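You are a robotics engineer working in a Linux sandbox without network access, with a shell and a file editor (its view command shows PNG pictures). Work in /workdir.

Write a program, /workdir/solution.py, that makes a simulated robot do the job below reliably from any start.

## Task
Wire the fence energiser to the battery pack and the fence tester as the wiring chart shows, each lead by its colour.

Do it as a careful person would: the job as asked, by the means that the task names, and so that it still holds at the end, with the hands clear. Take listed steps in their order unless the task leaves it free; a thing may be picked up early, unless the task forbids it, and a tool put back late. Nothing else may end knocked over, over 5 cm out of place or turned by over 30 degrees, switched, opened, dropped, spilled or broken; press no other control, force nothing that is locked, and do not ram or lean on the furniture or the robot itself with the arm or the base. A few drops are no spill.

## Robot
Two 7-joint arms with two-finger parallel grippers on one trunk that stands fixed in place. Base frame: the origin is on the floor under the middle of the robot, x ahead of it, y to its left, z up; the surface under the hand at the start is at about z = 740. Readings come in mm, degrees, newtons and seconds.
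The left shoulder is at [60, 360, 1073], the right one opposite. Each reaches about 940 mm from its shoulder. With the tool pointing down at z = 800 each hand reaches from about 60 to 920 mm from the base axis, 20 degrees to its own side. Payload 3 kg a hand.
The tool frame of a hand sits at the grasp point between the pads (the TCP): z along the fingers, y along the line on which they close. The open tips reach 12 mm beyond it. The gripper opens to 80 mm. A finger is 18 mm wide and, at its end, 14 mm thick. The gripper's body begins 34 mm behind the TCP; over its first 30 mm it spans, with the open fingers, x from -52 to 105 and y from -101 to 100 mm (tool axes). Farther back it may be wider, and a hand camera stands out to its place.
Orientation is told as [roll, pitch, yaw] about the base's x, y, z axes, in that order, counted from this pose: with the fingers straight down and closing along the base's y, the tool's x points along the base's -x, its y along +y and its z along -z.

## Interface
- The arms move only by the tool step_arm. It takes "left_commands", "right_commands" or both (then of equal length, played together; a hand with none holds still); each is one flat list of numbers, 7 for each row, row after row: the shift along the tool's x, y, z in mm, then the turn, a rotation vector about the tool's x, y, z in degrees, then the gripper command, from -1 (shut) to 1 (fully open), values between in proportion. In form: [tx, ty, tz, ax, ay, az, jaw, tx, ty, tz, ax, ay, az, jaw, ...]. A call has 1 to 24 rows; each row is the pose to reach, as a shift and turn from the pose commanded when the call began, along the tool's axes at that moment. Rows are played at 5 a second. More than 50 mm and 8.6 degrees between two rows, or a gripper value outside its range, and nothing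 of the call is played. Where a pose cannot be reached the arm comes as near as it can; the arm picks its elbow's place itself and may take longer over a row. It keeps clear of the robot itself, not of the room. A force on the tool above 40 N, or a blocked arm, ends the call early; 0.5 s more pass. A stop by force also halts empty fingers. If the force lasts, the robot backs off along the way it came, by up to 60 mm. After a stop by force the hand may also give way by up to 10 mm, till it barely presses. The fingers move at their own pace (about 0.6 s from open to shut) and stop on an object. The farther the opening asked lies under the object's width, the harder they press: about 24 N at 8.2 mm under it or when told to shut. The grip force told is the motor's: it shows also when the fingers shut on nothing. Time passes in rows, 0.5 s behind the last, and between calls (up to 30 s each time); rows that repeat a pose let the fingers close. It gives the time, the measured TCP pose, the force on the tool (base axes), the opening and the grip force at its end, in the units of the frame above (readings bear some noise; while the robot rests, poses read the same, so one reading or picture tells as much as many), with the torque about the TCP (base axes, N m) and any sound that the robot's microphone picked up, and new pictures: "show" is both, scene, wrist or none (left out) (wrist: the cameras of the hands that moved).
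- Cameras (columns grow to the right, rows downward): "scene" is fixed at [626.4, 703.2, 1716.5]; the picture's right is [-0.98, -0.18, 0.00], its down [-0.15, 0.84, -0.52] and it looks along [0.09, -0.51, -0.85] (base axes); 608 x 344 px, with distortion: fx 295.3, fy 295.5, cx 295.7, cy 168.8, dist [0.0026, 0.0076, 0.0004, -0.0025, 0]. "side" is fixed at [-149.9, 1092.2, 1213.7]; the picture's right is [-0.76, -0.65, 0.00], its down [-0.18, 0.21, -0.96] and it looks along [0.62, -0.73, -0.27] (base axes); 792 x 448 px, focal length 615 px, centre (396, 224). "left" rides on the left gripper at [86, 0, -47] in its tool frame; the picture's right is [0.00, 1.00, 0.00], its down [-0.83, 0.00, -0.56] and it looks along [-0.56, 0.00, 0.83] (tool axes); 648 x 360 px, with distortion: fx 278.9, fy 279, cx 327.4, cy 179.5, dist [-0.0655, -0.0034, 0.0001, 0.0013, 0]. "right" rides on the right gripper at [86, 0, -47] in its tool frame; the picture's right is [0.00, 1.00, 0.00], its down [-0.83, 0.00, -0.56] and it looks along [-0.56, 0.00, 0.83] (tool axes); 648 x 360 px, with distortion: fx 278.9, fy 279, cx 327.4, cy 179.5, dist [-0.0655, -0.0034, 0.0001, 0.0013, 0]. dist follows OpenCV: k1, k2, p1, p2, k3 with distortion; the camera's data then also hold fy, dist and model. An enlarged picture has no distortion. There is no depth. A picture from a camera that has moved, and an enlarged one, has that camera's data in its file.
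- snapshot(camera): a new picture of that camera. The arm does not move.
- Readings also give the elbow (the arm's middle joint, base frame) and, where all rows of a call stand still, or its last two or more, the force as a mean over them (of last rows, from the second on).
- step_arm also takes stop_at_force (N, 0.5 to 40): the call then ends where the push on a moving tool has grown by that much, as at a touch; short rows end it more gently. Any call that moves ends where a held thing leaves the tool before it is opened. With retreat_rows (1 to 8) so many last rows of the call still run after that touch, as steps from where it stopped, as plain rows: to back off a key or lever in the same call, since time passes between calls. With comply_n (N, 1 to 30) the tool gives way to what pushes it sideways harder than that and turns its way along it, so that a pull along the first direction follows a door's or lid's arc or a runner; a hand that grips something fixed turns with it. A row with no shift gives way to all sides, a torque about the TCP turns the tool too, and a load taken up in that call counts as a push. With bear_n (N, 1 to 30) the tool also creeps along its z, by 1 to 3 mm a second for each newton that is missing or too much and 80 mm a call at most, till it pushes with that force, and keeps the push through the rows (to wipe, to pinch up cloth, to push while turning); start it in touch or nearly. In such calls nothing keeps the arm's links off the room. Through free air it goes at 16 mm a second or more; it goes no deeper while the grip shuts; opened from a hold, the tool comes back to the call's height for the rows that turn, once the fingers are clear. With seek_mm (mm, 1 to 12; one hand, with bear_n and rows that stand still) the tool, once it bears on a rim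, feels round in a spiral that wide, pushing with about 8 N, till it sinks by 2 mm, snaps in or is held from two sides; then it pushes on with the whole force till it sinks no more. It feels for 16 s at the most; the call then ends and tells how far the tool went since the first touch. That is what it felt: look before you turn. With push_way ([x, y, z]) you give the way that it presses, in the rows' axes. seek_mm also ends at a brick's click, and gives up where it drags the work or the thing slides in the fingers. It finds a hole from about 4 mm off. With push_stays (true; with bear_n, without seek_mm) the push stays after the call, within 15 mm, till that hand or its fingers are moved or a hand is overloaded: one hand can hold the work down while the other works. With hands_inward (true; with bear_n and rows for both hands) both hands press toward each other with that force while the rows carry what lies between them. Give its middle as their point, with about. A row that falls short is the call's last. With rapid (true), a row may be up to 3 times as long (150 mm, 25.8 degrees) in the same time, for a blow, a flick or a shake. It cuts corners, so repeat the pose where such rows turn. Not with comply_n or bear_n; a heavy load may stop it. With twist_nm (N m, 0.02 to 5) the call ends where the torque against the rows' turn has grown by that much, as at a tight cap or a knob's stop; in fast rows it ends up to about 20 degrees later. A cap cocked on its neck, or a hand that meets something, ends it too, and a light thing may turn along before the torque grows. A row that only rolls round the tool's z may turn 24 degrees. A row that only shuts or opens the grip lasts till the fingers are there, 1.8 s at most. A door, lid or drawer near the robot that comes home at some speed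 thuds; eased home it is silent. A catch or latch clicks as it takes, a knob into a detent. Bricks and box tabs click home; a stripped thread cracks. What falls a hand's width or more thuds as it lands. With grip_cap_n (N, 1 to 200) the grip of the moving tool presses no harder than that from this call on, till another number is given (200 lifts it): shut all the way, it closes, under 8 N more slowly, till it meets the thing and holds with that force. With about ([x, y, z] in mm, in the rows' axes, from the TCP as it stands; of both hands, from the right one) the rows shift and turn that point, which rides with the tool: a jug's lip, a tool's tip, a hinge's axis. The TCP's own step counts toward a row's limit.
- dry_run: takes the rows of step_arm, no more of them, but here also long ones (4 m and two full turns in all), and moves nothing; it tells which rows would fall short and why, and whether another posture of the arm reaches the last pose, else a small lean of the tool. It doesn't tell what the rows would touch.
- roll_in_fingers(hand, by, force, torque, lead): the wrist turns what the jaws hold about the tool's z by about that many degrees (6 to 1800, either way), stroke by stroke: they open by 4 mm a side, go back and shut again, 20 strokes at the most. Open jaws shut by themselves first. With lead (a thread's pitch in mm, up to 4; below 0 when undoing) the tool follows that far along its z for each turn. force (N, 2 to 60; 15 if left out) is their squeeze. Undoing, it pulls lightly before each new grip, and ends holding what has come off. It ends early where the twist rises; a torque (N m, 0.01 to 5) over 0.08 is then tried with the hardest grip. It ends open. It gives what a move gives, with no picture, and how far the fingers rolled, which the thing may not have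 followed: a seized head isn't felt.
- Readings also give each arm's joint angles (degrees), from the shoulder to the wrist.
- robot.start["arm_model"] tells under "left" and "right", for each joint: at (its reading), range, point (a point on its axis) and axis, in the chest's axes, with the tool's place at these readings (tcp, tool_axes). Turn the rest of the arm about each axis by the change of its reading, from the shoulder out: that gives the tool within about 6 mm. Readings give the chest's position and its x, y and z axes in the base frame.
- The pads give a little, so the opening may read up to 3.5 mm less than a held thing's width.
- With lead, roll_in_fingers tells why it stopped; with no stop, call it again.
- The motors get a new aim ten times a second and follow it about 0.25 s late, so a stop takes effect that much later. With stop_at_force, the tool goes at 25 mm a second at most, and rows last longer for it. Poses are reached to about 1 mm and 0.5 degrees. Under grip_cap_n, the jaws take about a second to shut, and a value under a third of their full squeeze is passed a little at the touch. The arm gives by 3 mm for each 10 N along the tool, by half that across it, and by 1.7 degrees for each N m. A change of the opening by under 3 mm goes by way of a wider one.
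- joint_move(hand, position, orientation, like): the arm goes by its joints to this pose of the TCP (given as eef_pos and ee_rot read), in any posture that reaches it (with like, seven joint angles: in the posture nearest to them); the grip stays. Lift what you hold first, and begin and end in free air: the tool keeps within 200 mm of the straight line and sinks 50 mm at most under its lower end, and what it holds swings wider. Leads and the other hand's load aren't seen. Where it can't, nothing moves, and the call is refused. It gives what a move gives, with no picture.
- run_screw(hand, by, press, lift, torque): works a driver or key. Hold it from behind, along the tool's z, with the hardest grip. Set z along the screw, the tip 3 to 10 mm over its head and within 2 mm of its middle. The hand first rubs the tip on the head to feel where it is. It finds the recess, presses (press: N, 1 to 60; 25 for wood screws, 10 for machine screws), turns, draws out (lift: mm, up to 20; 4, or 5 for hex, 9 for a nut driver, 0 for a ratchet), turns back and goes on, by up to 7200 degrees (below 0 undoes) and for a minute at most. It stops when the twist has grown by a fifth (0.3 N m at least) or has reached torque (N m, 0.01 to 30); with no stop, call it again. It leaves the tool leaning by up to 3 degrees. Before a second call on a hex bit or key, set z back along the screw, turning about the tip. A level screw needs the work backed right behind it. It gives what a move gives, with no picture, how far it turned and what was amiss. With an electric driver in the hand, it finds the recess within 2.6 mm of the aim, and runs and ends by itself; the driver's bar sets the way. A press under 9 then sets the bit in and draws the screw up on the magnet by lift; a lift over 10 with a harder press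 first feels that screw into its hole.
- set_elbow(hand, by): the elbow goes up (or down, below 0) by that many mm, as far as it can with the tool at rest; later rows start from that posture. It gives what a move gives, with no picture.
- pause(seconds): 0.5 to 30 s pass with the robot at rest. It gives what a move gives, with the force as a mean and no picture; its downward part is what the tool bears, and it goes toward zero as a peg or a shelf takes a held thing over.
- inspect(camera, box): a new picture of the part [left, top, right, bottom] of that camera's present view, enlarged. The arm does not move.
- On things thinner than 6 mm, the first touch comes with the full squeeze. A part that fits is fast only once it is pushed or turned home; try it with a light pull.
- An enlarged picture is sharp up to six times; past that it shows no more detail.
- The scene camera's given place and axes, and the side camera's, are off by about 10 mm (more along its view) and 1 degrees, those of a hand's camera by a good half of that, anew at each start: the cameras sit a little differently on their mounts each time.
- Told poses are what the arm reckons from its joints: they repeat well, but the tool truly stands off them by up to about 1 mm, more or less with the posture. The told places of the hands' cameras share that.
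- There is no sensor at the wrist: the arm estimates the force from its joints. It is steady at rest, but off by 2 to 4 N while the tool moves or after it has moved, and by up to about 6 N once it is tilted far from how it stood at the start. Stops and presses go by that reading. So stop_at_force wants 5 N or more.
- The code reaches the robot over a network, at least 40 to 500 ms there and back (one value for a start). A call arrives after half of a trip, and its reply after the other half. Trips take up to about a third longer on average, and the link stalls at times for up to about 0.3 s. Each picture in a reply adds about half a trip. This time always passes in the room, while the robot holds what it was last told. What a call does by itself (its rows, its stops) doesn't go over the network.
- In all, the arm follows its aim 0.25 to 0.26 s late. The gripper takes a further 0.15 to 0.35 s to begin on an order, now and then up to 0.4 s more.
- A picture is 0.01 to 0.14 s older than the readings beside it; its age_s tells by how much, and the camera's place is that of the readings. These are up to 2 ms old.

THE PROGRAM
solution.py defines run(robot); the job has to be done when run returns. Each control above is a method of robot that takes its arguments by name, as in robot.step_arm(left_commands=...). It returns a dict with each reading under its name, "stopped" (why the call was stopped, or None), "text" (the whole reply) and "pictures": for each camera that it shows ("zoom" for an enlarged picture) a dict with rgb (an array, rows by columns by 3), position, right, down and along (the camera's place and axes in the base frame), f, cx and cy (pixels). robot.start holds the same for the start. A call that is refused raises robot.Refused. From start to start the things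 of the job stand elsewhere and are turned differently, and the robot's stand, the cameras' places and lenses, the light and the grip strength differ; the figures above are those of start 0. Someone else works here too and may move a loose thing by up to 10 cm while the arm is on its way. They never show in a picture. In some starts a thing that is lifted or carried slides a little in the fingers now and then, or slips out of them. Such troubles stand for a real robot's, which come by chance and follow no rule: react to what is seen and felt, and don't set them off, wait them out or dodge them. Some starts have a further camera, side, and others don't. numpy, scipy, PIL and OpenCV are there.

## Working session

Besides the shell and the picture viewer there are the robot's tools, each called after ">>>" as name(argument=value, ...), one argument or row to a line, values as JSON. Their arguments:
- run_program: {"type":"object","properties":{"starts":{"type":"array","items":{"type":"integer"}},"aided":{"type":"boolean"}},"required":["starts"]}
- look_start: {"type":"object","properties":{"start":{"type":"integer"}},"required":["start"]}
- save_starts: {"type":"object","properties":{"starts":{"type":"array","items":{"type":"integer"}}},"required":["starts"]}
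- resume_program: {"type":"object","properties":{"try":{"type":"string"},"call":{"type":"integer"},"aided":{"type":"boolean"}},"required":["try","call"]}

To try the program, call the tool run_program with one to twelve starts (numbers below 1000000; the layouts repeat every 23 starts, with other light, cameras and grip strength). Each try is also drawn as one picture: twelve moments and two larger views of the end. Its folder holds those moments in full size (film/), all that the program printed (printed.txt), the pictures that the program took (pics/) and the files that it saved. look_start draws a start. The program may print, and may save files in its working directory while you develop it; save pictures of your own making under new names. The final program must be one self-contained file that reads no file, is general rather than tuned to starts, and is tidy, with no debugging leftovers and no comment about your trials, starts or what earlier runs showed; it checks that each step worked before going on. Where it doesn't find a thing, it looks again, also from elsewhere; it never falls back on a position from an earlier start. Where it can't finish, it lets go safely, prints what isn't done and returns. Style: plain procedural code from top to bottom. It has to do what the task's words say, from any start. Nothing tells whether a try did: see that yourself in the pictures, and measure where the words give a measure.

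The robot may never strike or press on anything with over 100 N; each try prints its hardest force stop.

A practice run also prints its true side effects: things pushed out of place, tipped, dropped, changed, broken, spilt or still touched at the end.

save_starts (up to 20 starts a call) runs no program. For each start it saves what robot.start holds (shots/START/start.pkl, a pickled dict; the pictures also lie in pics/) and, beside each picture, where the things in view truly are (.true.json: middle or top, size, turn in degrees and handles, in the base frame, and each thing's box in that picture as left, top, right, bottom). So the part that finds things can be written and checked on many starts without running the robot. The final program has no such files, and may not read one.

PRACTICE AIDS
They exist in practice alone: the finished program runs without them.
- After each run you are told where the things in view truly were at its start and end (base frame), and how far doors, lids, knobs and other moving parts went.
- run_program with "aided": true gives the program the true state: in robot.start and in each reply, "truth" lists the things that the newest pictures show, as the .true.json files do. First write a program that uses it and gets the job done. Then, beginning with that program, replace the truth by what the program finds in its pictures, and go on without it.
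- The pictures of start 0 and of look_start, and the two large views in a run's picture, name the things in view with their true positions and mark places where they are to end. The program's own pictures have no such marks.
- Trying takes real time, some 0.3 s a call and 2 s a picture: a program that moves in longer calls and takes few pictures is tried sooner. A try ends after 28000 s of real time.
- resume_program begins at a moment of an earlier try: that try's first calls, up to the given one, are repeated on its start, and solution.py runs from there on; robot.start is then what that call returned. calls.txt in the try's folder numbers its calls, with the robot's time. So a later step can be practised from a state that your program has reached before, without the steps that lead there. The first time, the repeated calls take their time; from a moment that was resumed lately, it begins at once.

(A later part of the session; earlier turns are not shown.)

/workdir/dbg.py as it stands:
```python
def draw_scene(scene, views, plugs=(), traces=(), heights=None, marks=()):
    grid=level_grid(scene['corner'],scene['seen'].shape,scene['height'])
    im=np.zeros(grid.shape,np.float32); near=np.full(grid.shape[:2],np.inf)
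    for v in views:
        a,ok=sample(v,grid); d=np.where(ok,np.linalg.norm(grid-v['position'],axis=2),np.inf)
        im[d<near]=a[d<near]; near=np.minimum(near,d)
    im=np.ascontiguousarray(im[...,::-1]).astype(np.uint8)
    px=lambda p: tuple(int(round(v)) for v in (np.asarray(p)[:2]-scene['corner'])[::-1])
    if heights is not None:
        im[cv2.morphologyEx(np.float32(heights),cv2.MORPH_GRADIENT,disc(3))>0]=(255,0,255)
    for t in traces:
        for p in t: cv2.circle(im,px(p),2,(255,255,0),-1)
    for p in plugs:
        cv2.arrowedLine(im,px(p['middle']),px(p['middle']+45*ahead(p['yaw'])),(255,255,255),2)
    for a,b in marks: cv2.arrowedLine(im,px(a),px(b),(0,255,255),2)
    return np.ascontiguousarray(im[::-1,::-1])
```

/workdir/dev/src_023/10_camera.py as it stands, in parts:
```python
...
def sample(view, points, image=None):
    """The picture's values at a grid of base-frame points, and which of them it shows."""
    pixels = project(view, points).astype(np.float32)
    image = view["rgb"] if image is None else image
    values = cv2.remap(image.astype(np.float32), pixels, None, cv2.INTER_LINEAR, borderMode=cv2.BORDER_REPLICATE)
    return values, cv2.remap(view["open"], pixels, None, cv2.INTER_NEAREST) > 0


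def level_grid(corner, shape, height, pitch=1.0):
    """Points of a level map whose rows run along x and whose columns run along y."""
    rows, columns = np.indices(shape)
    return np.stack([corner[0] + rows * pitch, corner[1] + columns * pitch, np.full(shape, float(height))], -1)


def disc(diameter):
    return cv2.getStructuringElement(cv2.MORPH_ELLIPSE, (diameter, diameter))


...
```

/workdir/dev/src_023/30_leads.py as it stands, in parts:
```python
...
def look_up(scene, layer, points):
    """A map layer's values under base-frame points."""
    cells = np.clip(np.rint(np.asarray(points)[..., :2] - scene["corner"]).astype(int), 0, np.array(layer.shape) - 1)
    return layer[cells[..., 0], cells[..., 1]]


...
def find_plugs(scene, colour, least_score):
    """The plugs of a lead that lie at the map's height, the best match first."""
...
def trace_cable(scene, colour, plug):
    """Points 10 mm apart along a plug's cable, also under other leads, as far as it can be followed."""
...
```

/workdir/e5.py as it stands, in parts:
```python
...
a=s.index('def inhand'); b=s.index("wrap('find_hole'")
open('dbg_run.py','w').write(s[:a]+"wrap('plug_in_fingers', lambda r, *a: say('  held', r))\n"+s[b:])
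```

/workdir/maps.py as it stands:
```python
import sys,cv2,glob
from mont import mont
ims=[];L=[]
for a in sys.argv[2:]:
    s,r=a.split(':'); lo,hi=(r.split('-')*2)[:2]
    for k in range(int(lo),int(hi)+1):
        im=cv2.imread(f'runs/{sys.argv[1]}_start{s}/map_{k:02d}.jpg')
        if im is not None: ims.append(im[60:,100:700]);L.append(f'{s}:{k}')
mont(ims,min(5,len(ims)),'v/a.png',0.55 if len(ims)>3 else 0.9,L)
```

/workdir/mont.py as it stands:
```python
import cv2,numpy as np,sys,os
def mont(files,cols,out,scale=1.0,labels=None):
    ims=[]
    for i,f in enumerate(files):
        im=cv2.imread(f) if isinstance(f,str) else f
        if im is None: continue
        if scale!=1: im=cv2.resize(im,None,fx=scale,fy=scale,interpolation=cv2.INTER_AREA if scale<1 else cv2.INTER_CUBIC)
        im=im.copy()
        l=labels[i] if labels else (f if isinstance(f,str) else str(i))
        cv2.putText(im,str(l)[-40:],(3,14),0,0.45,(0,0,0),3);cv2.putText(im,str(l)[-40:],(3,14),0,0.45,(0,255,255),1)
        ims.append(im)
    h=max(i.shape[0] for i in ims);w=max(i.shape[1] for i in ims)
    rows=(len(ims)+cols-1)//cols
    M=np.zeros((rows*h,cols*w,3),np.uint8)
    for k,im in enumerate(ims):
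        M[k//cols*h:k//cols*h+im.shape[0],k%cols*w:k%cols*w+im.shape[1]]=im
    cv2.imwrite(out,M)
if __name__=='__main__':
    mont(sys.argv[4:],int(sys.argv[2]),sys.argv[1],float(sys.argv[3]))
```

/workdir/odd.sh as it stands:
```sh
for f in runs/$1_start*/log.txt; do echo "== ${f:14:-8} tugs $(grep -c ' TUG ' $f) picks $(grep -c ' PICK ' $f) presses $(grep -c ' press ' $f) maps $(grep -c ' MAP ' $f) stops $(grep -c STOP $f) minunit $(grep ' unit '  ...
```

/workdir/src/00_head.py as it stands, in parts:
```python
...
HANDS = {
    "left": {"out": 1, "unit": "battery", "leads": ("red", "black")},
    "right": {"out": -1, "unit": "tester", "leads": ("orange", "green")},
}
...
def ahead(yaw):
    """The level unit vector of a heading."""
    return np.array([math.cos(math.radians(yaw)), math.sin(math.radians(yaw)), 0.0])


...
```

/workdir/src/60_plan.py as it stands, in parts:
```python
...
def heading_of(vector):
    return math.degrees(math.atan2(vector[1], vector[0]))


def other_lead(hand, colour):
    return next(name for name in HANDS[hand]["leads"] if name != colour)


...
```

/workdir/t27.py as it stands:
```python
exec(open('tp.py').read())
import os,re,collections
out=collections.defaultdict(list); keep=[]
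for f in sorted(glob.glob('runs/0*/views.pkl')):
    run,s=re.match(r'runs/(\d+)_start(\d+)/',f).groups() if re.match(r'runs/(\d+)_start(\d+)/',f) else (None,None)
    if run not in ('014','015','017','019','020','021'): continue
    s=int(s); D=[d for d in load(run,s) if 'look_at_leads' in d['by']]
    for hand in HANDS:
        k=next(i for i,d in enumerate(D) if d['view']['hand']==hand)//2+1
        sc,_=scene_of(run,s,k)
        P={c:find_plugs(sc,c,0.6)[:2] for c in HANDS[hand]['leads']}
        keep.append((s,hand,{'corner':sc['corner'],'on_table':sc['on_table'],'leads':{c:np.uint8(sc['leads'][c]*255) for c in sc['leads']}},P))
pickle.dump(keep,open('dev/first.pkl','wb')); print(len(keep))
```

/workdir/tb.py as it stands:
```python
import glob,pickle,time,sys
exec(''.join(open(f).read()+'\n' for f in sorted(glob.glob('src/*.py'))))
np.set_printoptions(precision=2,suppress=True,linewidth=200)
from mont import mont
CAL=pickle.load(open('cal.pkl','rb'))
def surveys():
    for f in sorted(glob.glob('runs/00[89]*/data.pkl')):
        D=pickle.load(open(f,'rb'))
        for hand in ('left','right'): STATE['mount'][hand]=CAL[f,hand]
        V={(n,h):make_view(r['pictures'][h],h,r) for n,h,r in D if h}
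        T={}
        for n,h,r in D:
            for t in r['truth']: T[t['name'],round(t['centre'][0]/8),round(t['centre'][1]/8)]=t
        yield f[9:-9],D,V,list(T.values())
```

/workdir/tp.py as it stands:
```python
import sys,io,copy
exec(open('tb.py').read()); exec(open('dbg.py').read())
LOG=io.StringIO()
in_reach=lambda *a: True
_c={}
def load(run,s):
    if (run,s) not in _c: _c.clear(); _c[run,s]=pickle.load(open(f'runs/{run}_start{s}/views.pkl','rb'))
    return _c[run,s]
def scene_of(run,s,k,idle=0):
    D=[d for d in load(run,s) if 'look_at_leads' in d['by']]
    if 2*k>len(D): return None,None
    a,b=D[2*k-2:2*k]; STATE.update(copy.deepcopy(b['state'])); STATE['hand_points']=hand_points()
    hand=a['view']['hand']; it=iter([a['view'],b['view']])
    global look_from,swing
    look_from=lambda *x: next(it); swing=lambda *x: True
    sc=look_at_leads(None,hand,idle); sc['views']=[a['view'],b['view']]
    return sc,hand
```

View /workdir/v/a.png

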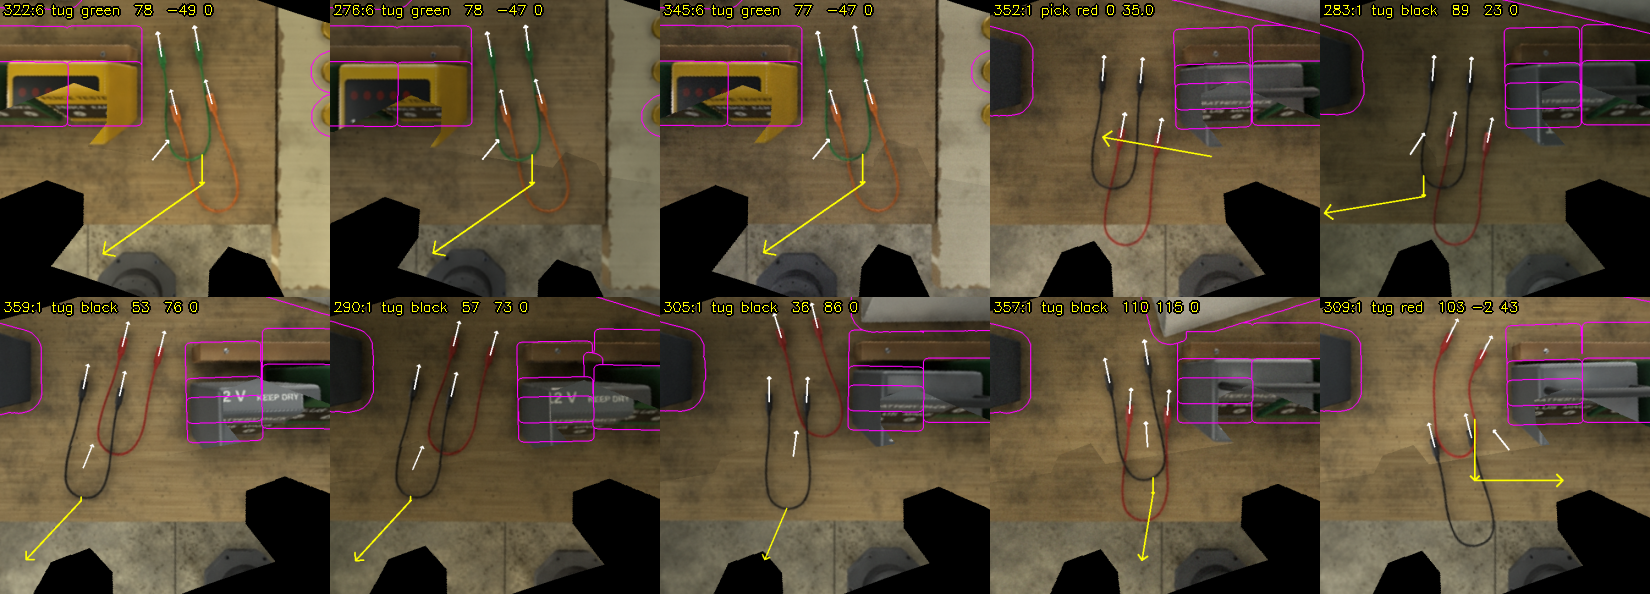

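>>> run_program(
  starts=[506,529,513,536,520,543,512,518,508],
)

```text
start 506: the program ran to its end; ended at 642 s after 267 calls; force stops 0; side effects: none; picture: runs/024_start506/film.png
truly, at the start (base frame, mm): red lead middle [761.0, 380.0, 743.0]; red plug middle [866.0, 437.0, 746.0], turned -70.0 degrees; red plug middle [889.0, 373.0, 746.0], turned -70.0 degrees; black lead middle [601.0, 591.0, 743.0]; black plug middle [716.0, 546.0, 746.0], turned -127.0 degrees; black plug middle [675.0, 492.0, 746.0], turned -127.0 degrees; green lead middle [752.0, -232.0, 744.0]; green plug middle [865.0, -185.0, 746.0], turned -81.0 degrees; green plug middle [876.0, -252.0, 746.0], turned -81.0 degrees; orange lead middle [657.0, -276.0, 743.0]; orange plug middle [762.0, -210.0, 746.0], turned -74.0 degrees; orange plug middle [781.0, -275.0, 746.0], turned -74.0 degrees; fence tester middle [795.0, -80.0, 795.0], turned -90.0 degrees; fence energiser middle [795.0, 100.0, 800.0], turned -90.0 degrees; battery pack middle [795.0, 280.0, 811.0], turned -90.0 degrees
truly, at the end (base frame, mm): red lead middle [618.0, 247.0, 759.0]; red plug middle [732.0, 306.0, 780.0], turned -90.0 degrees; red plug middle [733.0, 175.0, 780.0], turned -90.0 degrees; black lead middle [617.0, 187.0, 760.0]; black plug middle [732.0, 254.0, 780.0], turned -91.0 degrees; black plug middle [733.0, 126.0, 780.0], turned -90.0 degrees; green lead middle [622.0, -10.0, 758.0]; green plug middle [733.0, 74.0, 780.0], turned -90.0 degrees; green plug middle [733.0, -105.0, 780.0], turned -90.0 degrees; orange lead middle [617.0, -10.0, 759.0]; orange plug middle [733.0, 25.0, 780.0], turned -90.0 degrees; orange plug middle [733.0, -54.0, 780.0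], turned -90.0 degrees; label middle [788.0, 695.0, 815.0], turned -90.0 degrees; battery pack middle [795.0, 280.0, 811.0], turned -90.0 degrees; fence tester middle [796.0, -80.0, 795.0], turned -90.0 degrees; follower middle [755.0, -500.0, 760.0], turned -90.0 degrees

start 529: the program ran to its end; ended at 705 s after 291 calls; force stops 0; side effects: none; picture: runs/024_start529/film.png
truly, at the start (base frame, mm): red lead middle [761.0, 380.0, 743.0]; red plug middle [866.0, 437.0, 746.0], turned -70.0 degrees; red plug middle [889.0, 373.0, 746.0], turned -70.0 degrees; black lead middle [601.0, 591.0, 743.0]; black plug middle [716.0, 546.0, 746.0], turned -127.0 degrees; black plug middle [675.0, 492.0, 746.0], turned -127.0 degrees; green lead middle [752.0, -232.0, 744.0]; green plug middle [865.0, -185.0, 746.0], turned -81.0 degrees; green plug middle [876.0, -252.0, 746.0], turned -81.0 degrees; orange lead middle [657.0, -276.0, 743.0]; orange plug middle [762.0, -210.0, 746.0], turned -74.0 degrees; orange plug middle [781.0, -275.0, 746.0], turned -74.0 degrees; battery pack middle [795.0, 280.0, 811.0], turned -90.0 degrees; fence tester middle [795.0, -80.0, 795.0], turned -90.0 degrees
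truly, at the end (base frame, mm): red lead middle [618.0, 247.0, 759.0]; red plug middle [732.0, 306.0, 780.0], turned -90.0 degrees; red plug middle [733.0, 175.0, 780.0], turned -90.0 degrees; black lead middle [617.0, 186.0, 760.0]; black plug middle [732.0, 254.0, 780.0], turned -89.0 degrees; black plug middle [733.0, 126.0, 780.0], turned -90.0 degrees; green lead middle [622.0, -10.0, 759.0]; green plug middle [733.0, 74.0, 780.0], turned -90.0 degrees; green plug middle [733.0, -105.0, 780.0], turned -91.0 degrees; orange lead middle [617.0, -10.0, 759.0]; orange plug middle [733.0, 25.0, 780.0], turned -90.0 degrees; orange plug middle [733.0, -53.0, 780.0], turned -90.0 degrees; label middle [788.0, 695.0, 815.0], turned -90.0 degrees; battery pack middle [795.0, 280.0, 811.0], turned -90.0 degrees; fence tester middle [796.0, -80.0, 795.0], turned -90.0 degrees; follower middle [755.0, -500.0, 760.0], turned -90.0 degrees

start 513: the program ran to its end; ended at 776 s after 332 calls; force stops 0; side effects: none; picture: runs/024_start513/film.png
truly, at the start (base frame, mm): red lead middle [596.0, 438.0, 743.0]; red plug middle [719.0, 452.0, 746.0], turned -99.0 degrees; red plug middle [708.0, 385.0, 746.0], turned -99.0 degrees; black lead middle [700.0, 462.0, 744.0]; black plug middle [821.0, 484.0, 746.0], turned -94.0 degrees; black plug middle [816.0, 416.0, 746.0], turned -94.0 degrees; green lead middle [657.0, -191.0, 743.0]; green plug middle [779.0, -175.0, 746.0], turned -99.0 degrees; green plug middle [769.0, -243.0, 746.0], turned -99.0 degrees; orange lead middle [811.0, -350.0, 743.0]; orange plug middle [916.0, -284.0, 746.0], turned -74.0 degrees; orange plug middle [934.0, -349.0, 746.0], turned -74.0 degrees;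 battery pack middle [790.0, 284.0, 811.0], turned -89.0 degrees; fence tester middle [776.0, -86.0, 795.0], turned -94.0 degrees; fence energiser middle [795.0, 100.0, 800.0], turned -90.0 degrees
truly, at the end (base frame, mm): red lead middle [615.0, 236.0, 760.0]; red plug middle [727.0, 309.0, 780.0], turned -89.0 degrees; red plug middle [733.0, 175.0, 780.0], turned -90.0 degrees; black lead middle [616.0, 192.0, 770.0]; black plug middle [733.0, 126.0, 780.0], turned -90.0 degrees; black plug middle [728.0, 257.0, 780.0], turned 92.0 degrees; green lead middle [618.0, -8.0, 759.0]; green plug middle [733.0, 73.0, 780.0], turned -90.0 degrees; green plug middle [725.0, -105.0, 780.0], turned -96.0 degrees; orange lead middle [615.0, -15.0, 760.0]; orange plug middle [733.0, 25.0, 780.0], turned -90.0 degrees; orange plug middle [730.0, -54.0, 780.0], turned -94.0 degrees; label middle [788.0, 695.0, 815.0], turned -90.0 degrees; fence tester middle [791.0, -85.0, 795.0], turned -95.0 degrees; battery pack middle [790.0, 284.0, 811.0], turned -89.0 degrees; follower middle [755.0, -500.0, 760.0], turned -90.0 degrees

start 536: the program ran to its end; ended at 673 s after 291 calls; force stops 0; side effects: none; picture: runs/024_start536/film.png
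truly, at the start (base frame, mm): red lead middle [596.0, 438.0, 743.0]; red plug middle [719.0, 452.0, 746.0], turned -99.0 degrees; red plug middle [708.0, 385.0, 746.0], turned -99.0 degrees; black lead middle [700.0, 462.0, 744.0]; black plug middle [821.0, 484.0, 746.0], turned -94.0 degrees; black plug middle [816.0, 416.0, 746.0], turned -94.0 degrees; green lead middle [657.0, -191.0, 743.0]; green plug middle [779.0, -175.0, 746.0], turned -99.0 degrees; green plug middle [769.0, -243.0, 746.0], turned -99.0 degrees; orange lead middle [811.0, -350.0, 743.0]; orange plug middle [916.0, -284.0, 746.0], turned -74.0 degrees; orange plug middle [934.0, -349.0, 746.0], turned -74.0 degrees; fence tester middle [776.0, -86.0, 795.0], turned -94.0 degrees; battery pack middle [790.0, 284.0, 811.0], turned -89.0 degrees
truly, at the end (base frame, mm): red lead middle [615.0, 238.0, 758.0]; red plug middle [727.0, 309.0, 780.0], turned -89.0 degrees; red plug middle [733.0, 175.0, 780.0], turned -90.0 degrees; black lead middle [622.0, 198.0, 773.0]; black plug middle [733.0, 126.0, 780.0], turned -90.0 degrees; black plug middle [728.0, 257.0, 780.0], turned 85.0 degrees; green lead middle [622.0, -15.0, 759.0]; green plug middle [733.0, 74.0, 780.0], turned -90.0 degrees; green plug middle [733.0, -110.0, 780.0], turned -90.0 degrees; orange lead middle [617.0, -18.0, 760.0]; orange plug middle [733.0, 25.0, 780.0], turned -90.0 degrees; orange plug middle [733.0, -58.0, 780.0], turned -90.0 degrees; label middle [788.0, 695.0, 815.0], turned -90.0 degrees; battery pack middle [790.0, 284.0, 811.0], turned -89.0 degrees; fence tester middle [796.0, -84.0, 795.0], turned -90.0 degrees; follower middle [755.0, -500.0, 760.0], turned -90.0 degrees

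start 520: the program ran to its end; ended at 1066 s after 402 calls; force stops 0; side effects: none; picture: runs/024_start520/film.png
truly, at the start (base frame, mm): red lead middle [755.0, 564.0, 743.0]; red plug middle [878.0, 566.0, 746.0], turned -105.0 degrees; red plug middle [861.0, 500.0, 746.0], turned -105.0 degrees; black lead middle [677.0, 627.0, 744.0]; black plug middle [801.0, 637.0, 746.0], turned -101.0 degrees; black plug middle [787.0, 571.0, 746.0], turned -102.0 degrees; green lead middle [570.0, -98.0, 741.0]; green plug middle [690.0, -67.0, 746.0], turned -91.0 degrees; green plug middle [688.0, -134.0, 746.0], turned -91.0 degrees; orange lead middle [751.0, -149.0, 743.0]; orange plug middle [874.0, -110.0, 746.0], turned -114.0 degrees; orange plug middle [847.0, -172.0, 746.0], turned -114.0 degrees; fence tester middle [795.0, 20.0, 795.0], turned -90.0 degrees; battery pack middle [761.0, 383.0, 811.0], turned -88.0 degrees; fence energiser middle [784.0, 201.0, 800.0], turned -91.0 degrees; follower middle [755.0, -400.0, 760.0], turned -90.0 degrees
truly, at the end (base frame, mm): red lead middle [597.0, 335.0, 755.0]; red plug middle [698.0, 405.0, 780.0], turned -87.0 degrees; red plug middle [723.0, 275.0, 780.0], turned -90.0 degrees; black lead middle [605.0, 284.0, 776.0]; black plug middle [723.0, 226.0, 780.0], turned -90.0 degrees; black plug middle [700.0, 353.0, 780.0], turned -92.0 degrees; green lead middle [618.0, 84.0, 759.0]; green plug middle [724.0, 174.0, 780.0], turned -89.0 degrees; green plug middle [733.0, -6.0, 780.0], turned -90.0 degrees; orange lead middle [619.0, 57.0, 760.0]; orange plug middle [724.0, 125.0, 780.0], turned -90.0 degrees; orange plug middle [733.0, 46.0, 780.0], turned -90.0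 degrees; battery pack middle [762.0, 382.0, 811.0], turned -87.0 degrees; label middle [788.0, 795.0, 815.0], turned -90.0 degrees; fence tester middle [796.0, 20.0, 795.0], turned -90.0 degrees; follower middle [755.0, -400.0, 760.0], turned -90.0 degrees

start 543: the program ran to its end; ended at 979 s after 371 calls; force stops 1, the hardest at 40 N; side effects: none; picture: runs/024_start543/film.png
truly, at the start (base frame, mm): red lead middle [755.0, 564.0, 743.0]; red plug middle [878.0, 566.0, 746.0], turned -105.0 degrees; red plug middle [861.0, 500.0, 746.0], turned -105.0 degrees; black lead middle [677.0, 627.0, 744.0]; black plug middle [801.0, 637.0, 746.0], turned -101.0 degrees; black plug middle [787.0, 571.0, 746.0], turned -102.0 degrees; green lead middle [570.0, -98.0, 741.0]; green plug middle [690.0, -67.0, 746.0], turned -91.0 degrees; green plug middle [688.0, -134.0, 746.0], turned -91.0 degrees; orange lead middle [751.0, -149.0, 743.0]; orange plug middle [874.0, -110.0, 746.0], turned -114.0 degrees; orange plug middle [847.0, -172.0, 746.0], turned -114.0 degrees; battery pack middle [761.0, 383.0, 811.0], turned -88.0 degrees; fence energiser middle [784.0, 201.0, 800.0], turned -91.0 degrees; fence tester middle [795.0, 20.0, 795.0], turned -90.0 degrees
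truly, at the end (base frame, mm): red lead middle [607.0, 330.0, 773.0]; red plug middle [698.0, 407.0, 780.0], turned -89.0 degrees; red plug middle [725.0, 275.0, 780.0], turned -90.0 degrees; black lead middle [614.0, 290.0, 763.0]; black plug middle [725.0, 227.0, 780.0], turned -90.0 degrees; black plug middle [699.0, 355.0, 780.0], turned -88.0 degrees; green lead middle [619.0, 84.0, 759.0]; green plug middle [726.0, 174.0, 780.0], turned -90.0 degrees; green plug middle [733.0, -6.0, 780.0], turned -91.0 degrees; orange lead middle [619.0, 58.0, 760.0]; orange plug middle [726.0, 126.0, 780.0], turned -90.0 degrees; orange plug middle [733.0, 46.0, 780.0], turned -90.0 degrees; battery pack middle [762.0, 383.0, 811.0], turned -88.0 degrees; label middle [788.0, 795.0, 815.0], turned -90.0 degrees; fence tester middle [796.0, 20.0, 795.0], turned -90.0 degrees; follower middle [755.0, -400.0, 760.0], turned -90.0 degrees

start 512: the program ran to its end; ended at 772 s after 300 calls; force stops 0; side effects: none; picture: runs/024_start512/film.png
truly, at the start (base frame, mm): red lead middle [786.0, 408.0, 743.0]; red plug middle [892.0, 472.0, 746.0], turned -75.0 degrees; red plug middle [909.0, 406.0, 746.0], turned -75.0 degrees; black lead middle [656.0, 459.0, 743.0]; black plug middle [775.0, 493.0, 746.0], turned -90.0 degrees; black plug middle [775.0, 425.0, 747.0], turned -90.0 degrees; green lead middle [785.0, -210.0, 743.0]; green plug middle [908.0, -201.0, 746.0], turned -102.0 degrees; green plug middle [894.0, -267.0, 746.0], turned -102.0 degrees; orange lead middle [625.0, -345.0, 743.0]; orange plug middle [737.0, -293.0, 746.0], turned -81.0 degrees; orange plug middle [748.0, -360.0, 746.0], turned -81.0 degrees; fence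 tester middle [795.0, -80.0, 795.0], turned -90.0 degrees; battery pack middle [780.0, 281.0, 811.0], turned -91.0 degrees; fence energiser middle [795.0, 100.0, 800.0], turned -90.0 degrees
truly, at the end (base frame, mm): red lead middle [611.0, 230.0, 759.0]; red plug middle [717.0, 306.0, 780.0], turned -89.0 degrees; red plug middle [733.0, 175.0, 780.0], turned -90.0 degrees; black lead middle [611.0, 184.0, 758.0]; black plug middle [717.0, 254.0, 780.0], turned -90.0 degrees; black plug middle [733.0, 126.0, 780.0], turned -90.0 degrees; green lead middle [622.0, -13.0, 759.0]; green plug middle [733.0, 74.0, 780.0], turned -90.0 degrees; green plug middle [733.0, -106.0, 780.0], turned -90.0 degrees; orange lead middle [617.0, -8.0, 760.0]; orange plug middle [733.0, 25.0, 780.0], turned -90.0 degrees; orange plug middle [733.0, -54.0, 780.0], turned -90.0 degrees; label middle [788.0, 695.0, 815.0], turned -90.0 degrees; battery pack middle [780.0, 281.0, 811.0], turned -90.0 degrees; fence tester middle [796.0, -80.0, 795.0], turned -90.0 degrees; follower middle [755.0, -500.0, 760.0], turned -90.0 degrees

start 518: the program ran to its end; ended at 661 s after 295 calls; force stops 0; side effects: none; picture: runs/024_start518/film.png
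truly, at the start (base frame, mm): red lead middle [636.0, 406.0, 743.0]; red plug middle [756.0, 435.0, 746.0], turned -93.0 degrees; red plug middle [754.0, 366.0, 746.0], turned -91.0 degrees; black lead middle [711.0, 414.0, 744.0]; black plug middle [812.0, 472.0, 746.0], turned -79.0 degrees; black plug middle [844.0, 402.0, 746.0], turned -81.0 degrees; green lead middle [596.0, -223.0, 743.0]; green plug middle [680.0, -132.0, 746.0], turned -59.0 degrees; green plug middle [715.0, -190.0, 746.0], turned -59.0 degrees; orange lead middle [773.0, -226.0, 743.0]; orange plug middle [900.0, -207.0, 746.0], turned -108.0 degrees; orange plug middle [879.0, -271.0, 746.0], turned -108.0 degrees; fence tester middle [777.0, -85.0, 795.0], turned -95.0 degrees; battery pack middle [795.0, 280.0, 811.0], turned -90.0 degrees; fence energiser middle [795.0, 100.0, 800.0], turned -90.0 degrees
truly, at the end (base frame, mm): red lead middle [618.0, 235.0, 760.0]; red plug middle [732.0, 304.0, 780.0], turned -89.0 degrees; red plug middle [733.0, 175.0, 780.0], turned -90.0 degrees; black lead middle [618.0, 183.0, 759.0]; black plug middle [733.0, 253.0, 780.0], turned -89.0 degrees; black plug middle [733.0, 125.0, 780.0], turned -90.0 degrees; green lead middle [615.0, -10.0, 759.0]; green plug middle [733.0, 73.0, 780.0], turned -90.0 degrees; green plug middle [719.0, -106.0, 780.0], turned -95.0 degrees; orange lead middle [612.0, -14.0, 760.0]; orange plug middle [733.0, 25.0, 780.0], turned -90.0 degrees; orange plug middle [723.0, -55.0, 780.0], turned -93.0 degrees; fence tester middle [784.0, -86.0, 795.0], turned -95.0 degrees; label middle [788.0, 695.0, 815.0], turned -90.0 degrees; battery pack middle [796.0, 279.0, 811.0], turned -89.0 degrees; follower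 middle [755.0, -500.0, 760.0], turned -90.0 degrees

start 508: the program ran to its end; ended at 641 s after 266 calls; force stops 1, the hardest at 40 N; side effects: none; picture: runs/024_start508/film.png
truly, at the start (base frame, mm): red lead middle [728.0, 383.0, 743.0]; red plug middle [832.0, 448.0, 746.0], turned -71.0 degrees; red plug middle [853.0, 383.0, 746.0], turned -71.0 degrees; black lead middle [763.0, 523.0, 743.0]; black plug middle [866.0, 591.0, 746.0], turned -73.0 degrees; black plug middle [886.0, 526.0, 746.0], turned -73.0 degrees; green lead middle [588.0, -226.0, 743.0]; green plug middle [708.0, -196.0, 746.0], turned -92.0 degrees; green plug middle [705.0, -264.0, 747.0], turned -92.0 degrees; orange lead middle [693.0, -284.0, 743.0]; orange plug middle [787.0, -205.0, 746.0], turned -66.0 degrees; orange plug middle [815.0, -267.0, 746.0], turned -66.0 degrees; fence tester middle [781.0, -86.0, 795.0], turned -88.0 degrees; battery pack middle [791.0, 287.0, 811.0], turned -87.0 degrees; fence energiser middle [795.0, 100.0, 800.0], turned -90.0 degrees
truly, at the end (base frame, mm): red lead middle [616.0, 239.0, 759.0]; red plug middle [729.0, 309.0, 780.0], turned -87.0 degrees; red plug middle [733.0, 175.0, 780.0], turned -90.0 degrees; black lead middle [617.0, 185.0, 760.0]; black plug middle [732.0, 258.0, 780.0], turned -87.0 degrees; black plug middle [733.0, 126.0, 780.0], turned -90.0 degrees; green lead middle [623.0, -16.0, 758.0]; green plug middle [733.0, 74.0, 780.0], turned -90.0 degrees; green plug middle [733.0, -110.0, 780.0], turned -91.0 degrees; orange lead middle [617.0, -13.0, 760.0]; orange plug middle [733.0, 25.0, 780.0], turned -90.0 degrees; orange plug middle [733.0, -59.0, 780.0],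 turned -89.0 degrees; battery pack middle [793.0, 286.0, 811.0], turned -87.0 degrees; label middle [788.0, 695.0, 815.0], turned -90.0 degrees; fence tester middle [796.0, -85.0, 795.0], turned -90.0 degrees; follower middle [755.0, -500.0, 760.0], turned -90.0 degrees
```

```bash
cd /workdir && bash odd.sh 024 150; for s in 543 508; do echo "== $s"; grep -n "STOP" runs/024_start$s/log.txt | grep -v "changed by as much" | cut -d: -f1 | while read n; do sed -n "$((n-4)),$((n+3))p" runs/024_start$s/log.txt | sed 's/ q \[[^]]*\]//' | cut -c1-230; done; done
```

```text
== 506 tugs 3 picks 8 presses 8 maps 11 stops 0 minunit 0.55
== 508 tugs 3 picks 8 presses 8 maps 11 stops 1 minunit 0.61
      #207 r [621.0, -309.1, 753.7] [0.0, 0.0, 117.8] F [-1.0, -1.4, 0.0] w 17.6 q [-40, 49, 43, 117, -57, 38, -75] STOP stopped in row 1 (right hand)
== 512 tugs 5 picks 8 presses 8 maps 13 stops 1 minunit 0.58
== 513 tugs 7 picks 8 presses 8 maps 15 stops 2 minunit 0.6
 257.0   TUGFAIL
== 518 tugs 5 picks 8 presses 8 maps 13 stops 0 minunit 0.63
== 520 tugs 7 picks 9 presses 8 maps 16 stops 27 minunit 0.61
 448.0   HOLEFAIL 20.0
 448.0 PLUGFAIL ('battery', 'PLUS')
== 529 tugs 4 picks 8 presses 8 maps 12 stops 2 minunit 0.58
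== 536 tugs 4 picks 8 presses 8 maps 13 stops 2 minunit 0.6
== 543 tugs 8 picks 8 presses 8 maps 18 stops 6 minunit 0.59
 398.3   SHORT left [644.9 230.3 816.   -1.8  51.    0. ] [644.8 230.5 816.2  -1.7  43.2  -0.1]
      #213 l [622.1, 252.3, 754.9] [0.0, 14.8, -110.4] F [-0.4, 2.1, 0.4] w 8.8 q [2, 37, 8, 118, -43, 29, -61] STOP stopped in row 1 (left hand): the
== 543
 535.4 TUG black [624.5 251.9 754.2  69.5  15. ] -> [559.1 251.9 812.2  69.5  15. ]
      #209 l [624.1, 251.8, 889.4] [0.1, 14.9, -110.3] F [-1.2, 0.9, 0.5] w 35.7   
      #210 l [624.4, 251.8, 799.2] [0.1, 14.9, -110.3] F [-0.8, 1.3, 1.4] w 35.7   
      #212 l [622.7, 252.6, 754.9] [0.2, 14.9, -110.3] F [-0.8, 0.5, 1.9] w 23.4   
      #213 l [622.1, 252.3, 754.9] [0.0, 14.8, -110.4] F [-0.4, 2.1, 0.4] w 8.8 STOP stopped in row 1 (left hand): the force on the tool passed its limit at 40 N (the readings are from after the stop); the commanded pose is now th
      #214 l [559.6, 251.6, 812.0] [0.0, 14.8, -110.4] F [-0.1, 1.9, 1.3] w 2.1   
      #215 l [559.6, 251.9, 758.8] [0.0, 14.8, -110.4] F [0.7, 2.2, 1.4] w 2.1   
      #216 l [559.7, 251.9, 758.8] [0.1, 14.8, -110.4] F [-0.1, 2.4, 1.4] w 24.1   
== 508
 478.9 TUG orange [ 621.3 -309.2  752.3  -62.2    0. ] -> [ 505.1 -309.2  768.3  -62.2    0. ]
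      #203 r [621.4, -309.8, 890.0] [-0.1, -0.1, 117.8] F [-0.2, -0.8, 0.0] w 35.8   
      #204 r [621.2, -309.2, 797.4] [-0.1, -0.1, 117.9] F [1.3, -1.6, 0.3] w 35.8   
      #206 r [621.2, -309.1, 753.4] [-0.1, -0.1, 117.8] F [0.2, -0.8, 3.6] w 23.9   
      #207 r [621.0, -309.1, 753.7] [0.0, 0.0, 117.8] F [-1.0, -1.4, 0.0] w 17.6 STOP stopped in row 1 (right hand): the force on the tool passed its limit at 40 N (the readings are from after the stop); the commanded pose is now 
      #208 r [505.4, -309.2, 767.8] [0.0, 0.0, 117.8] F [-0.2, -0.7, 0.0] w 3.1   
      #209 r [505.9, -309.5, 757.0] [0.0, 0.0, 117.9] F [0.0, -0.3, 1.1] w 3.1   
      #210 r [505.9, -309.6, 757.0] [0.0, 0.0, 117.8] F [-0.2, -0.5, 0.9] w 24.1   
```

```bash
cd /workdir && python maps.py 024 520:1-12 543:1-12
```

```text
(no output)
```

View /workdir/v/a.png

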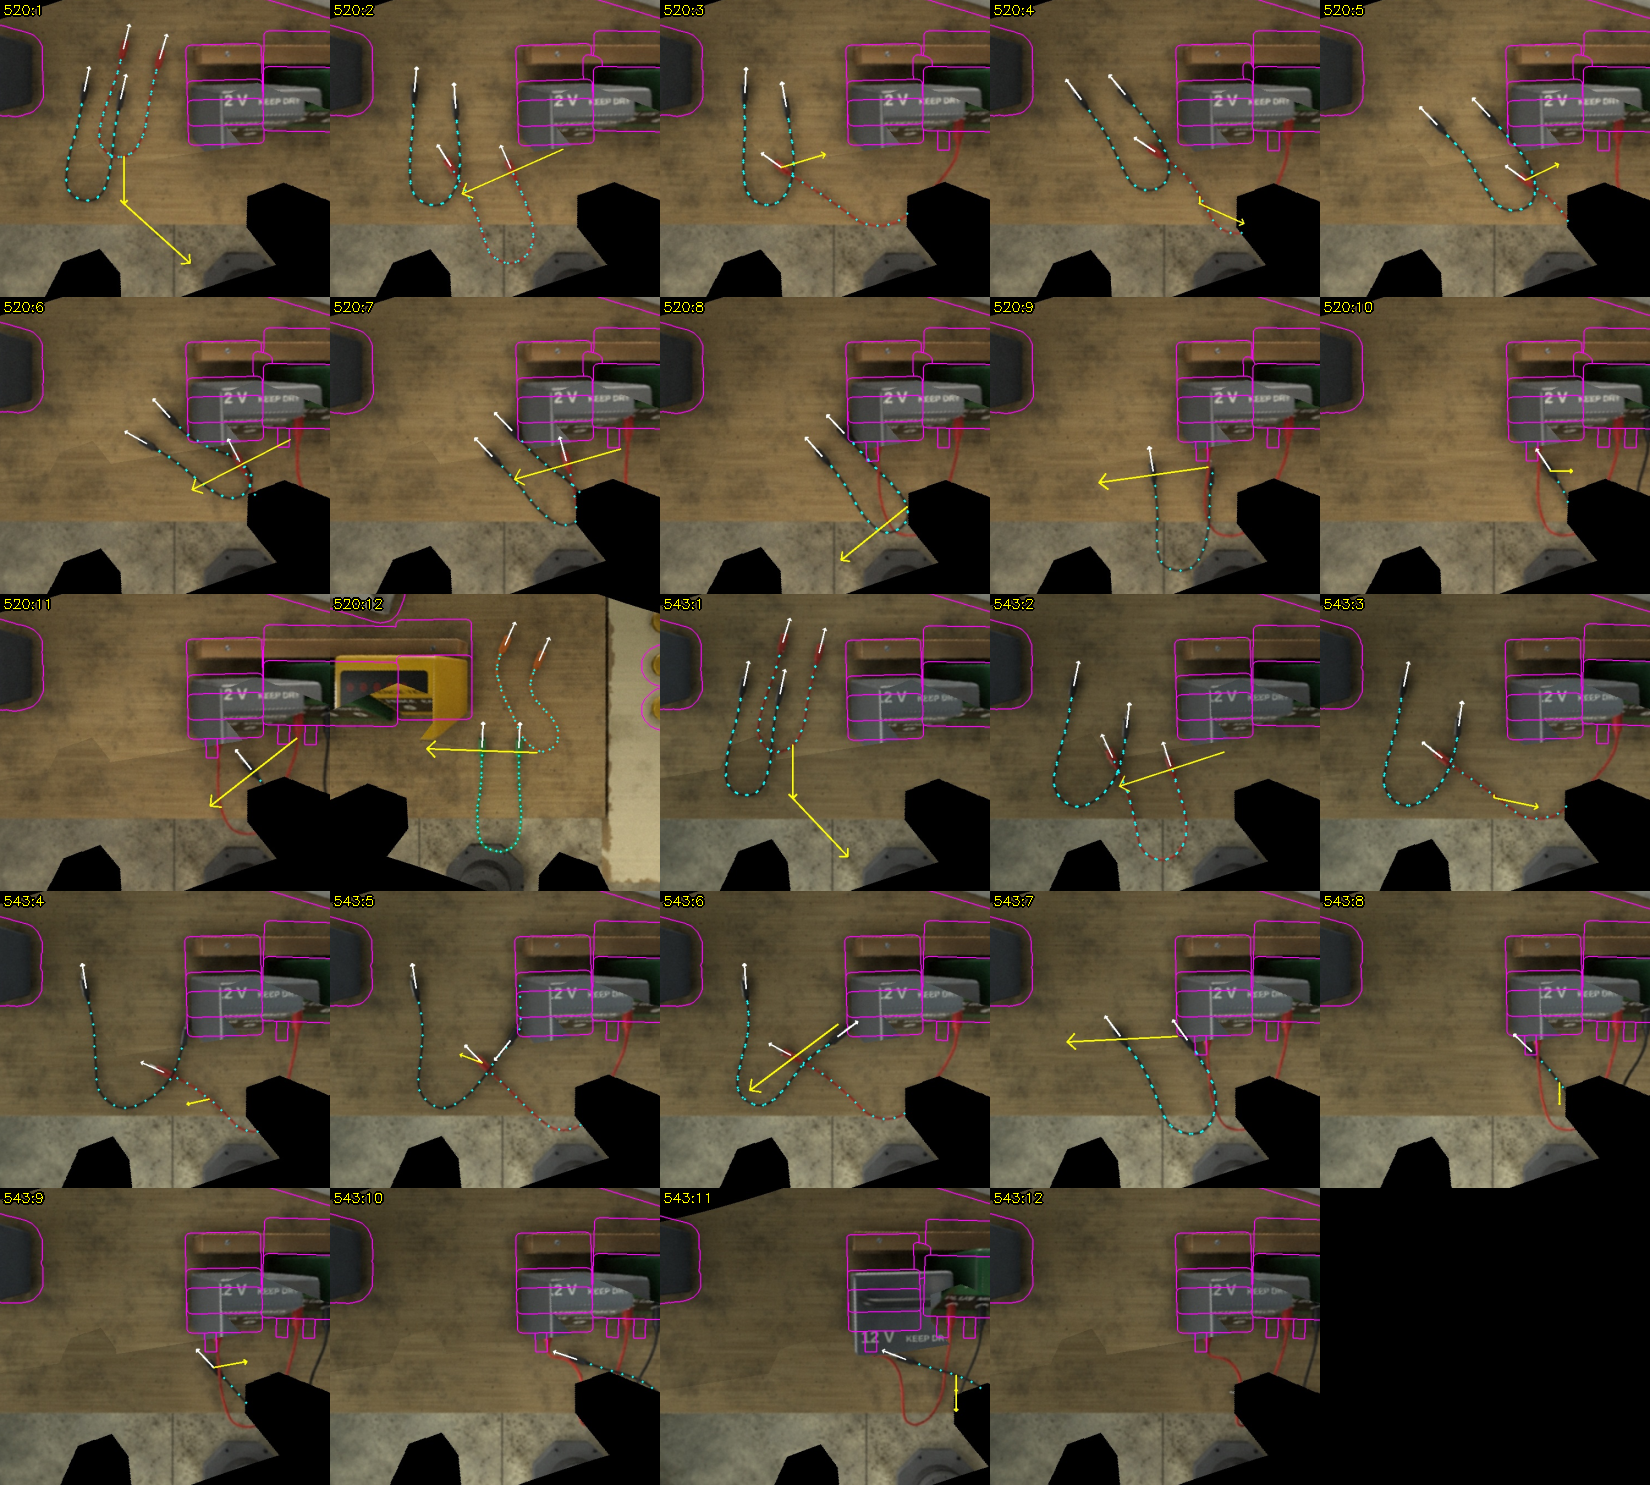

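```bash
cd /workdir && grep -h -B1 "passed its limit" runs/019_start312/log.txt | sed 's/ q \[[^]]*\]//' | cut -c1-130; cat > t31.py <<'EOF'
import re,glob,numpy as np
R=[]
for f in sorted(glob.glob('runs/02[014]_start*/log.txt')):
    L=open(f).read().splitlines()
    for i,l in enumerate(L):
        if ' TUG ' in l:
            g=[float(x) for x in re.search(r'\[(.*?)\]',l).group(1).split()]
            C=[c for c in L[i+1:i+9] if c.startswith('      #')]
            if len(C)<5: continue
            p=lambda c,k: eval(re.findall(r'\[.*?\]',c)[k]); w=lambda c: float(re.search(r' w (\S+)',c).group(1))
            if abs(p(C[2],0)[2]-g[2])>8: continue
            R.append((int(f[14:-8]),g[0],g[4],p(C[1],0)[2]-g[2]-45,p(C[2],0)[2]-g[2],p(C[2],2)[2]-p(C[1],2)[2],'STOP' in C[2],'limit' in C[3],w(C[3]),w(C[4])))
R=np.array(R); np.set_printoptions(precision=1,suppress=True,linewidth=200)
cab=R[(R[:,9]<6)]
print(len(R),len(cab),'hover dz',np.percentile(cab[:,3],[5,50,95]),'down dz',np.percentile(cab[:,4],[5,25,50,75,95]))
print('start x tilt hoverdz dz dFz stop limit w wafter'); print(cab[(cab[:,4]>0.65)|(cab[:,9]<1.8)|(cab[:,7]>0)])
EOF
python t31.py
```

```text
      #94 l [636.4, 565.0, 753.3] [0.1, -0.1, -99.2] F [-0.8, -0.9, 1.3] w 23.6   
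      #95 l [636.2, 565.1, 753.4] [0.2, -0.1, -99.1] F [-1.1, -1.2, 1.4] w 2.8 STOP stopped in row 1 (left hand): the force on the
143 118 hover dz [-0.4  0.   0.4] down dz [-0.2 -0.1  0.1  0.3  0.5]
start x tilt hoverdz dz dFz stop limit w wafter
[[408.  634.4   0.   -0.3   0.7  -0.6   0.    0.    2.7   2.7]
 [508.  621.3   0.    0.1   1.1   3.3   0.    1.   17.6   3.1]
 [543.  624.5  15.    0.    0.7   0.5   0.    1.    8.8   2.1]]
```

```bash
cd /workdir && sed -i "s/'020','021')/'020','021','024')/" t27.py && python t27.py && cat > t32.py <<'EOF'
exec(open('tp.py').read())
import collections
def deficit(scene, hand, colour, plug):
    own, other = scene["leads"][colour], scene["leads"][other_lead(hand, colour)]
    cable = np.vstack([plug["middle"] + 12 * ahead(plug["yaw"]), trace_cable(scene, colour, plug)])
    points = np.linspace(cable[:-1], cable[1:], 10, endpoint=False, axis=1).reshape(-1, 3)
    crossed = look_up(scene, (cv2.dilate(other, disc(D)) > 0.6) & scene["on_table"], points)
    for side in (-90, 90):
        beside = points + [OFF * ahead(heading_of(link) + side) for link in np.gradient(points, axis=0)]
        crossed &= maximum_filter1d(look_up(scene, other, beside), 31) > 0.6
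    return np.sum(1 - look_up(scene, cv2.dilate(own, disc(3)), points)[crossed])
F=pickle.load(open('dev/first.pkl','rb'))
for s,hand,sc,P in F: sc['leads']={c:np.float32(m/255) for c,m in sc['leads'].items()}
for D,OFF in ((13,6),):
    out=collections.defaultdict(list)
    for s,hand,sc,P in F:
        out[s%23,hand].append([max([deficit(sc,hand,c,p) for p in P[c]]+[0]) for c in HANDS[hand]['leads']])
    print('\n'.join(f'{k[0]}{k[1][0]} '+' '.join('%.1f/%.1f'%tuple(a) for a in out[k]) for k in sorted(out) if np.any(out[k])))
EOF
python t32.py
```

```text
142
0r 4.7/0.6 5.1/2.8 5.4/1.2 5.6/0.2 5.5/0.3 4.8/1.0 5.0/0.2
2r 10.1/5.3 10.2/2.3 10.5/6.5
4l 14.2/0.3 17.6/1.1 12.8/10.6 14.5/9.1 12.5/8.5
4r 8.1/1.9 8.2/2.3 7.6/0.0 8.2/0.5 8.0/0.5
5r 18.2/5.2 17.6/13.5
6l 3.8/0.0 3.1/1.8 3.6/1.2
7l 2.5/1.8 3.4/2.3 4.3/2.1 3.2/1.9 2.8/4.1 2.9/1.8 2.2/0.8
8r 0.0/7.8 0.0/4.8 0.0/10.2
9l 0.0/7.7 0.0/8.3
10l 0.0/0.0 0.0/2.0
12l 6.3/3.4 3.2/7.9 6.0/0.1 5.9/3.2 6.0/3.3
13r 6.8/5.1 5.4/3.5 7.7/2.2
14l 2.2/0.3 2.1/0.8 2.1/0.3 2.2/0.0 0.0/8.4 0.2/5.4
16r 5.6/0.1 6.6/0.0
17r 14.5/10.1 13.8/3.2 8.9/7.6 14.3/5.8 15.9/12.8 15.4/2.1
```

```bash
cd /workdir && cat > t33.py <<'EOF'
exec(open('tp.py').read())
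ims=[];L=[]
for run,s,c in (('021',359,(745,575)),('024',520,(745,575)),('024',543,(745,575)),('021',352,(660,440))):
    sc,hand=scene_of(run,s,1)
    g=level_grid((c[0]-90,c[1]-60),(540,360),sc['height'],1/3)
    ims.append(np.uint8(np.clip(sample(sc['views'][0],g)[0]*1.5,0,255))[::-1,::-1,::-1].copy()); L.append(f'{s}')
    m=np.dstack([look_up(sc,sc['leads']['black'],g),look_up(sc,sc['leads']['black'],g),look_up(sc,sc['leads']['red'],g)])
    m=np.uint8(m*255)
    for col in ('red','black'):
        for p in find_plugs(sc,col,0.6)[:2]:
            for q in trace_cable(sc,col,p): cv2.circle(m,(int((q[1]-c[1]+60)*3),int((q[0]-c[0]+90)*3)),2,(0,255,0),-1)
    ims.append(m[::-1,::-1].copy()); L.append('')
mont(ims,4,'v/a.png',1,L)
EOF
python t33.py
```

```text
(no output)
```

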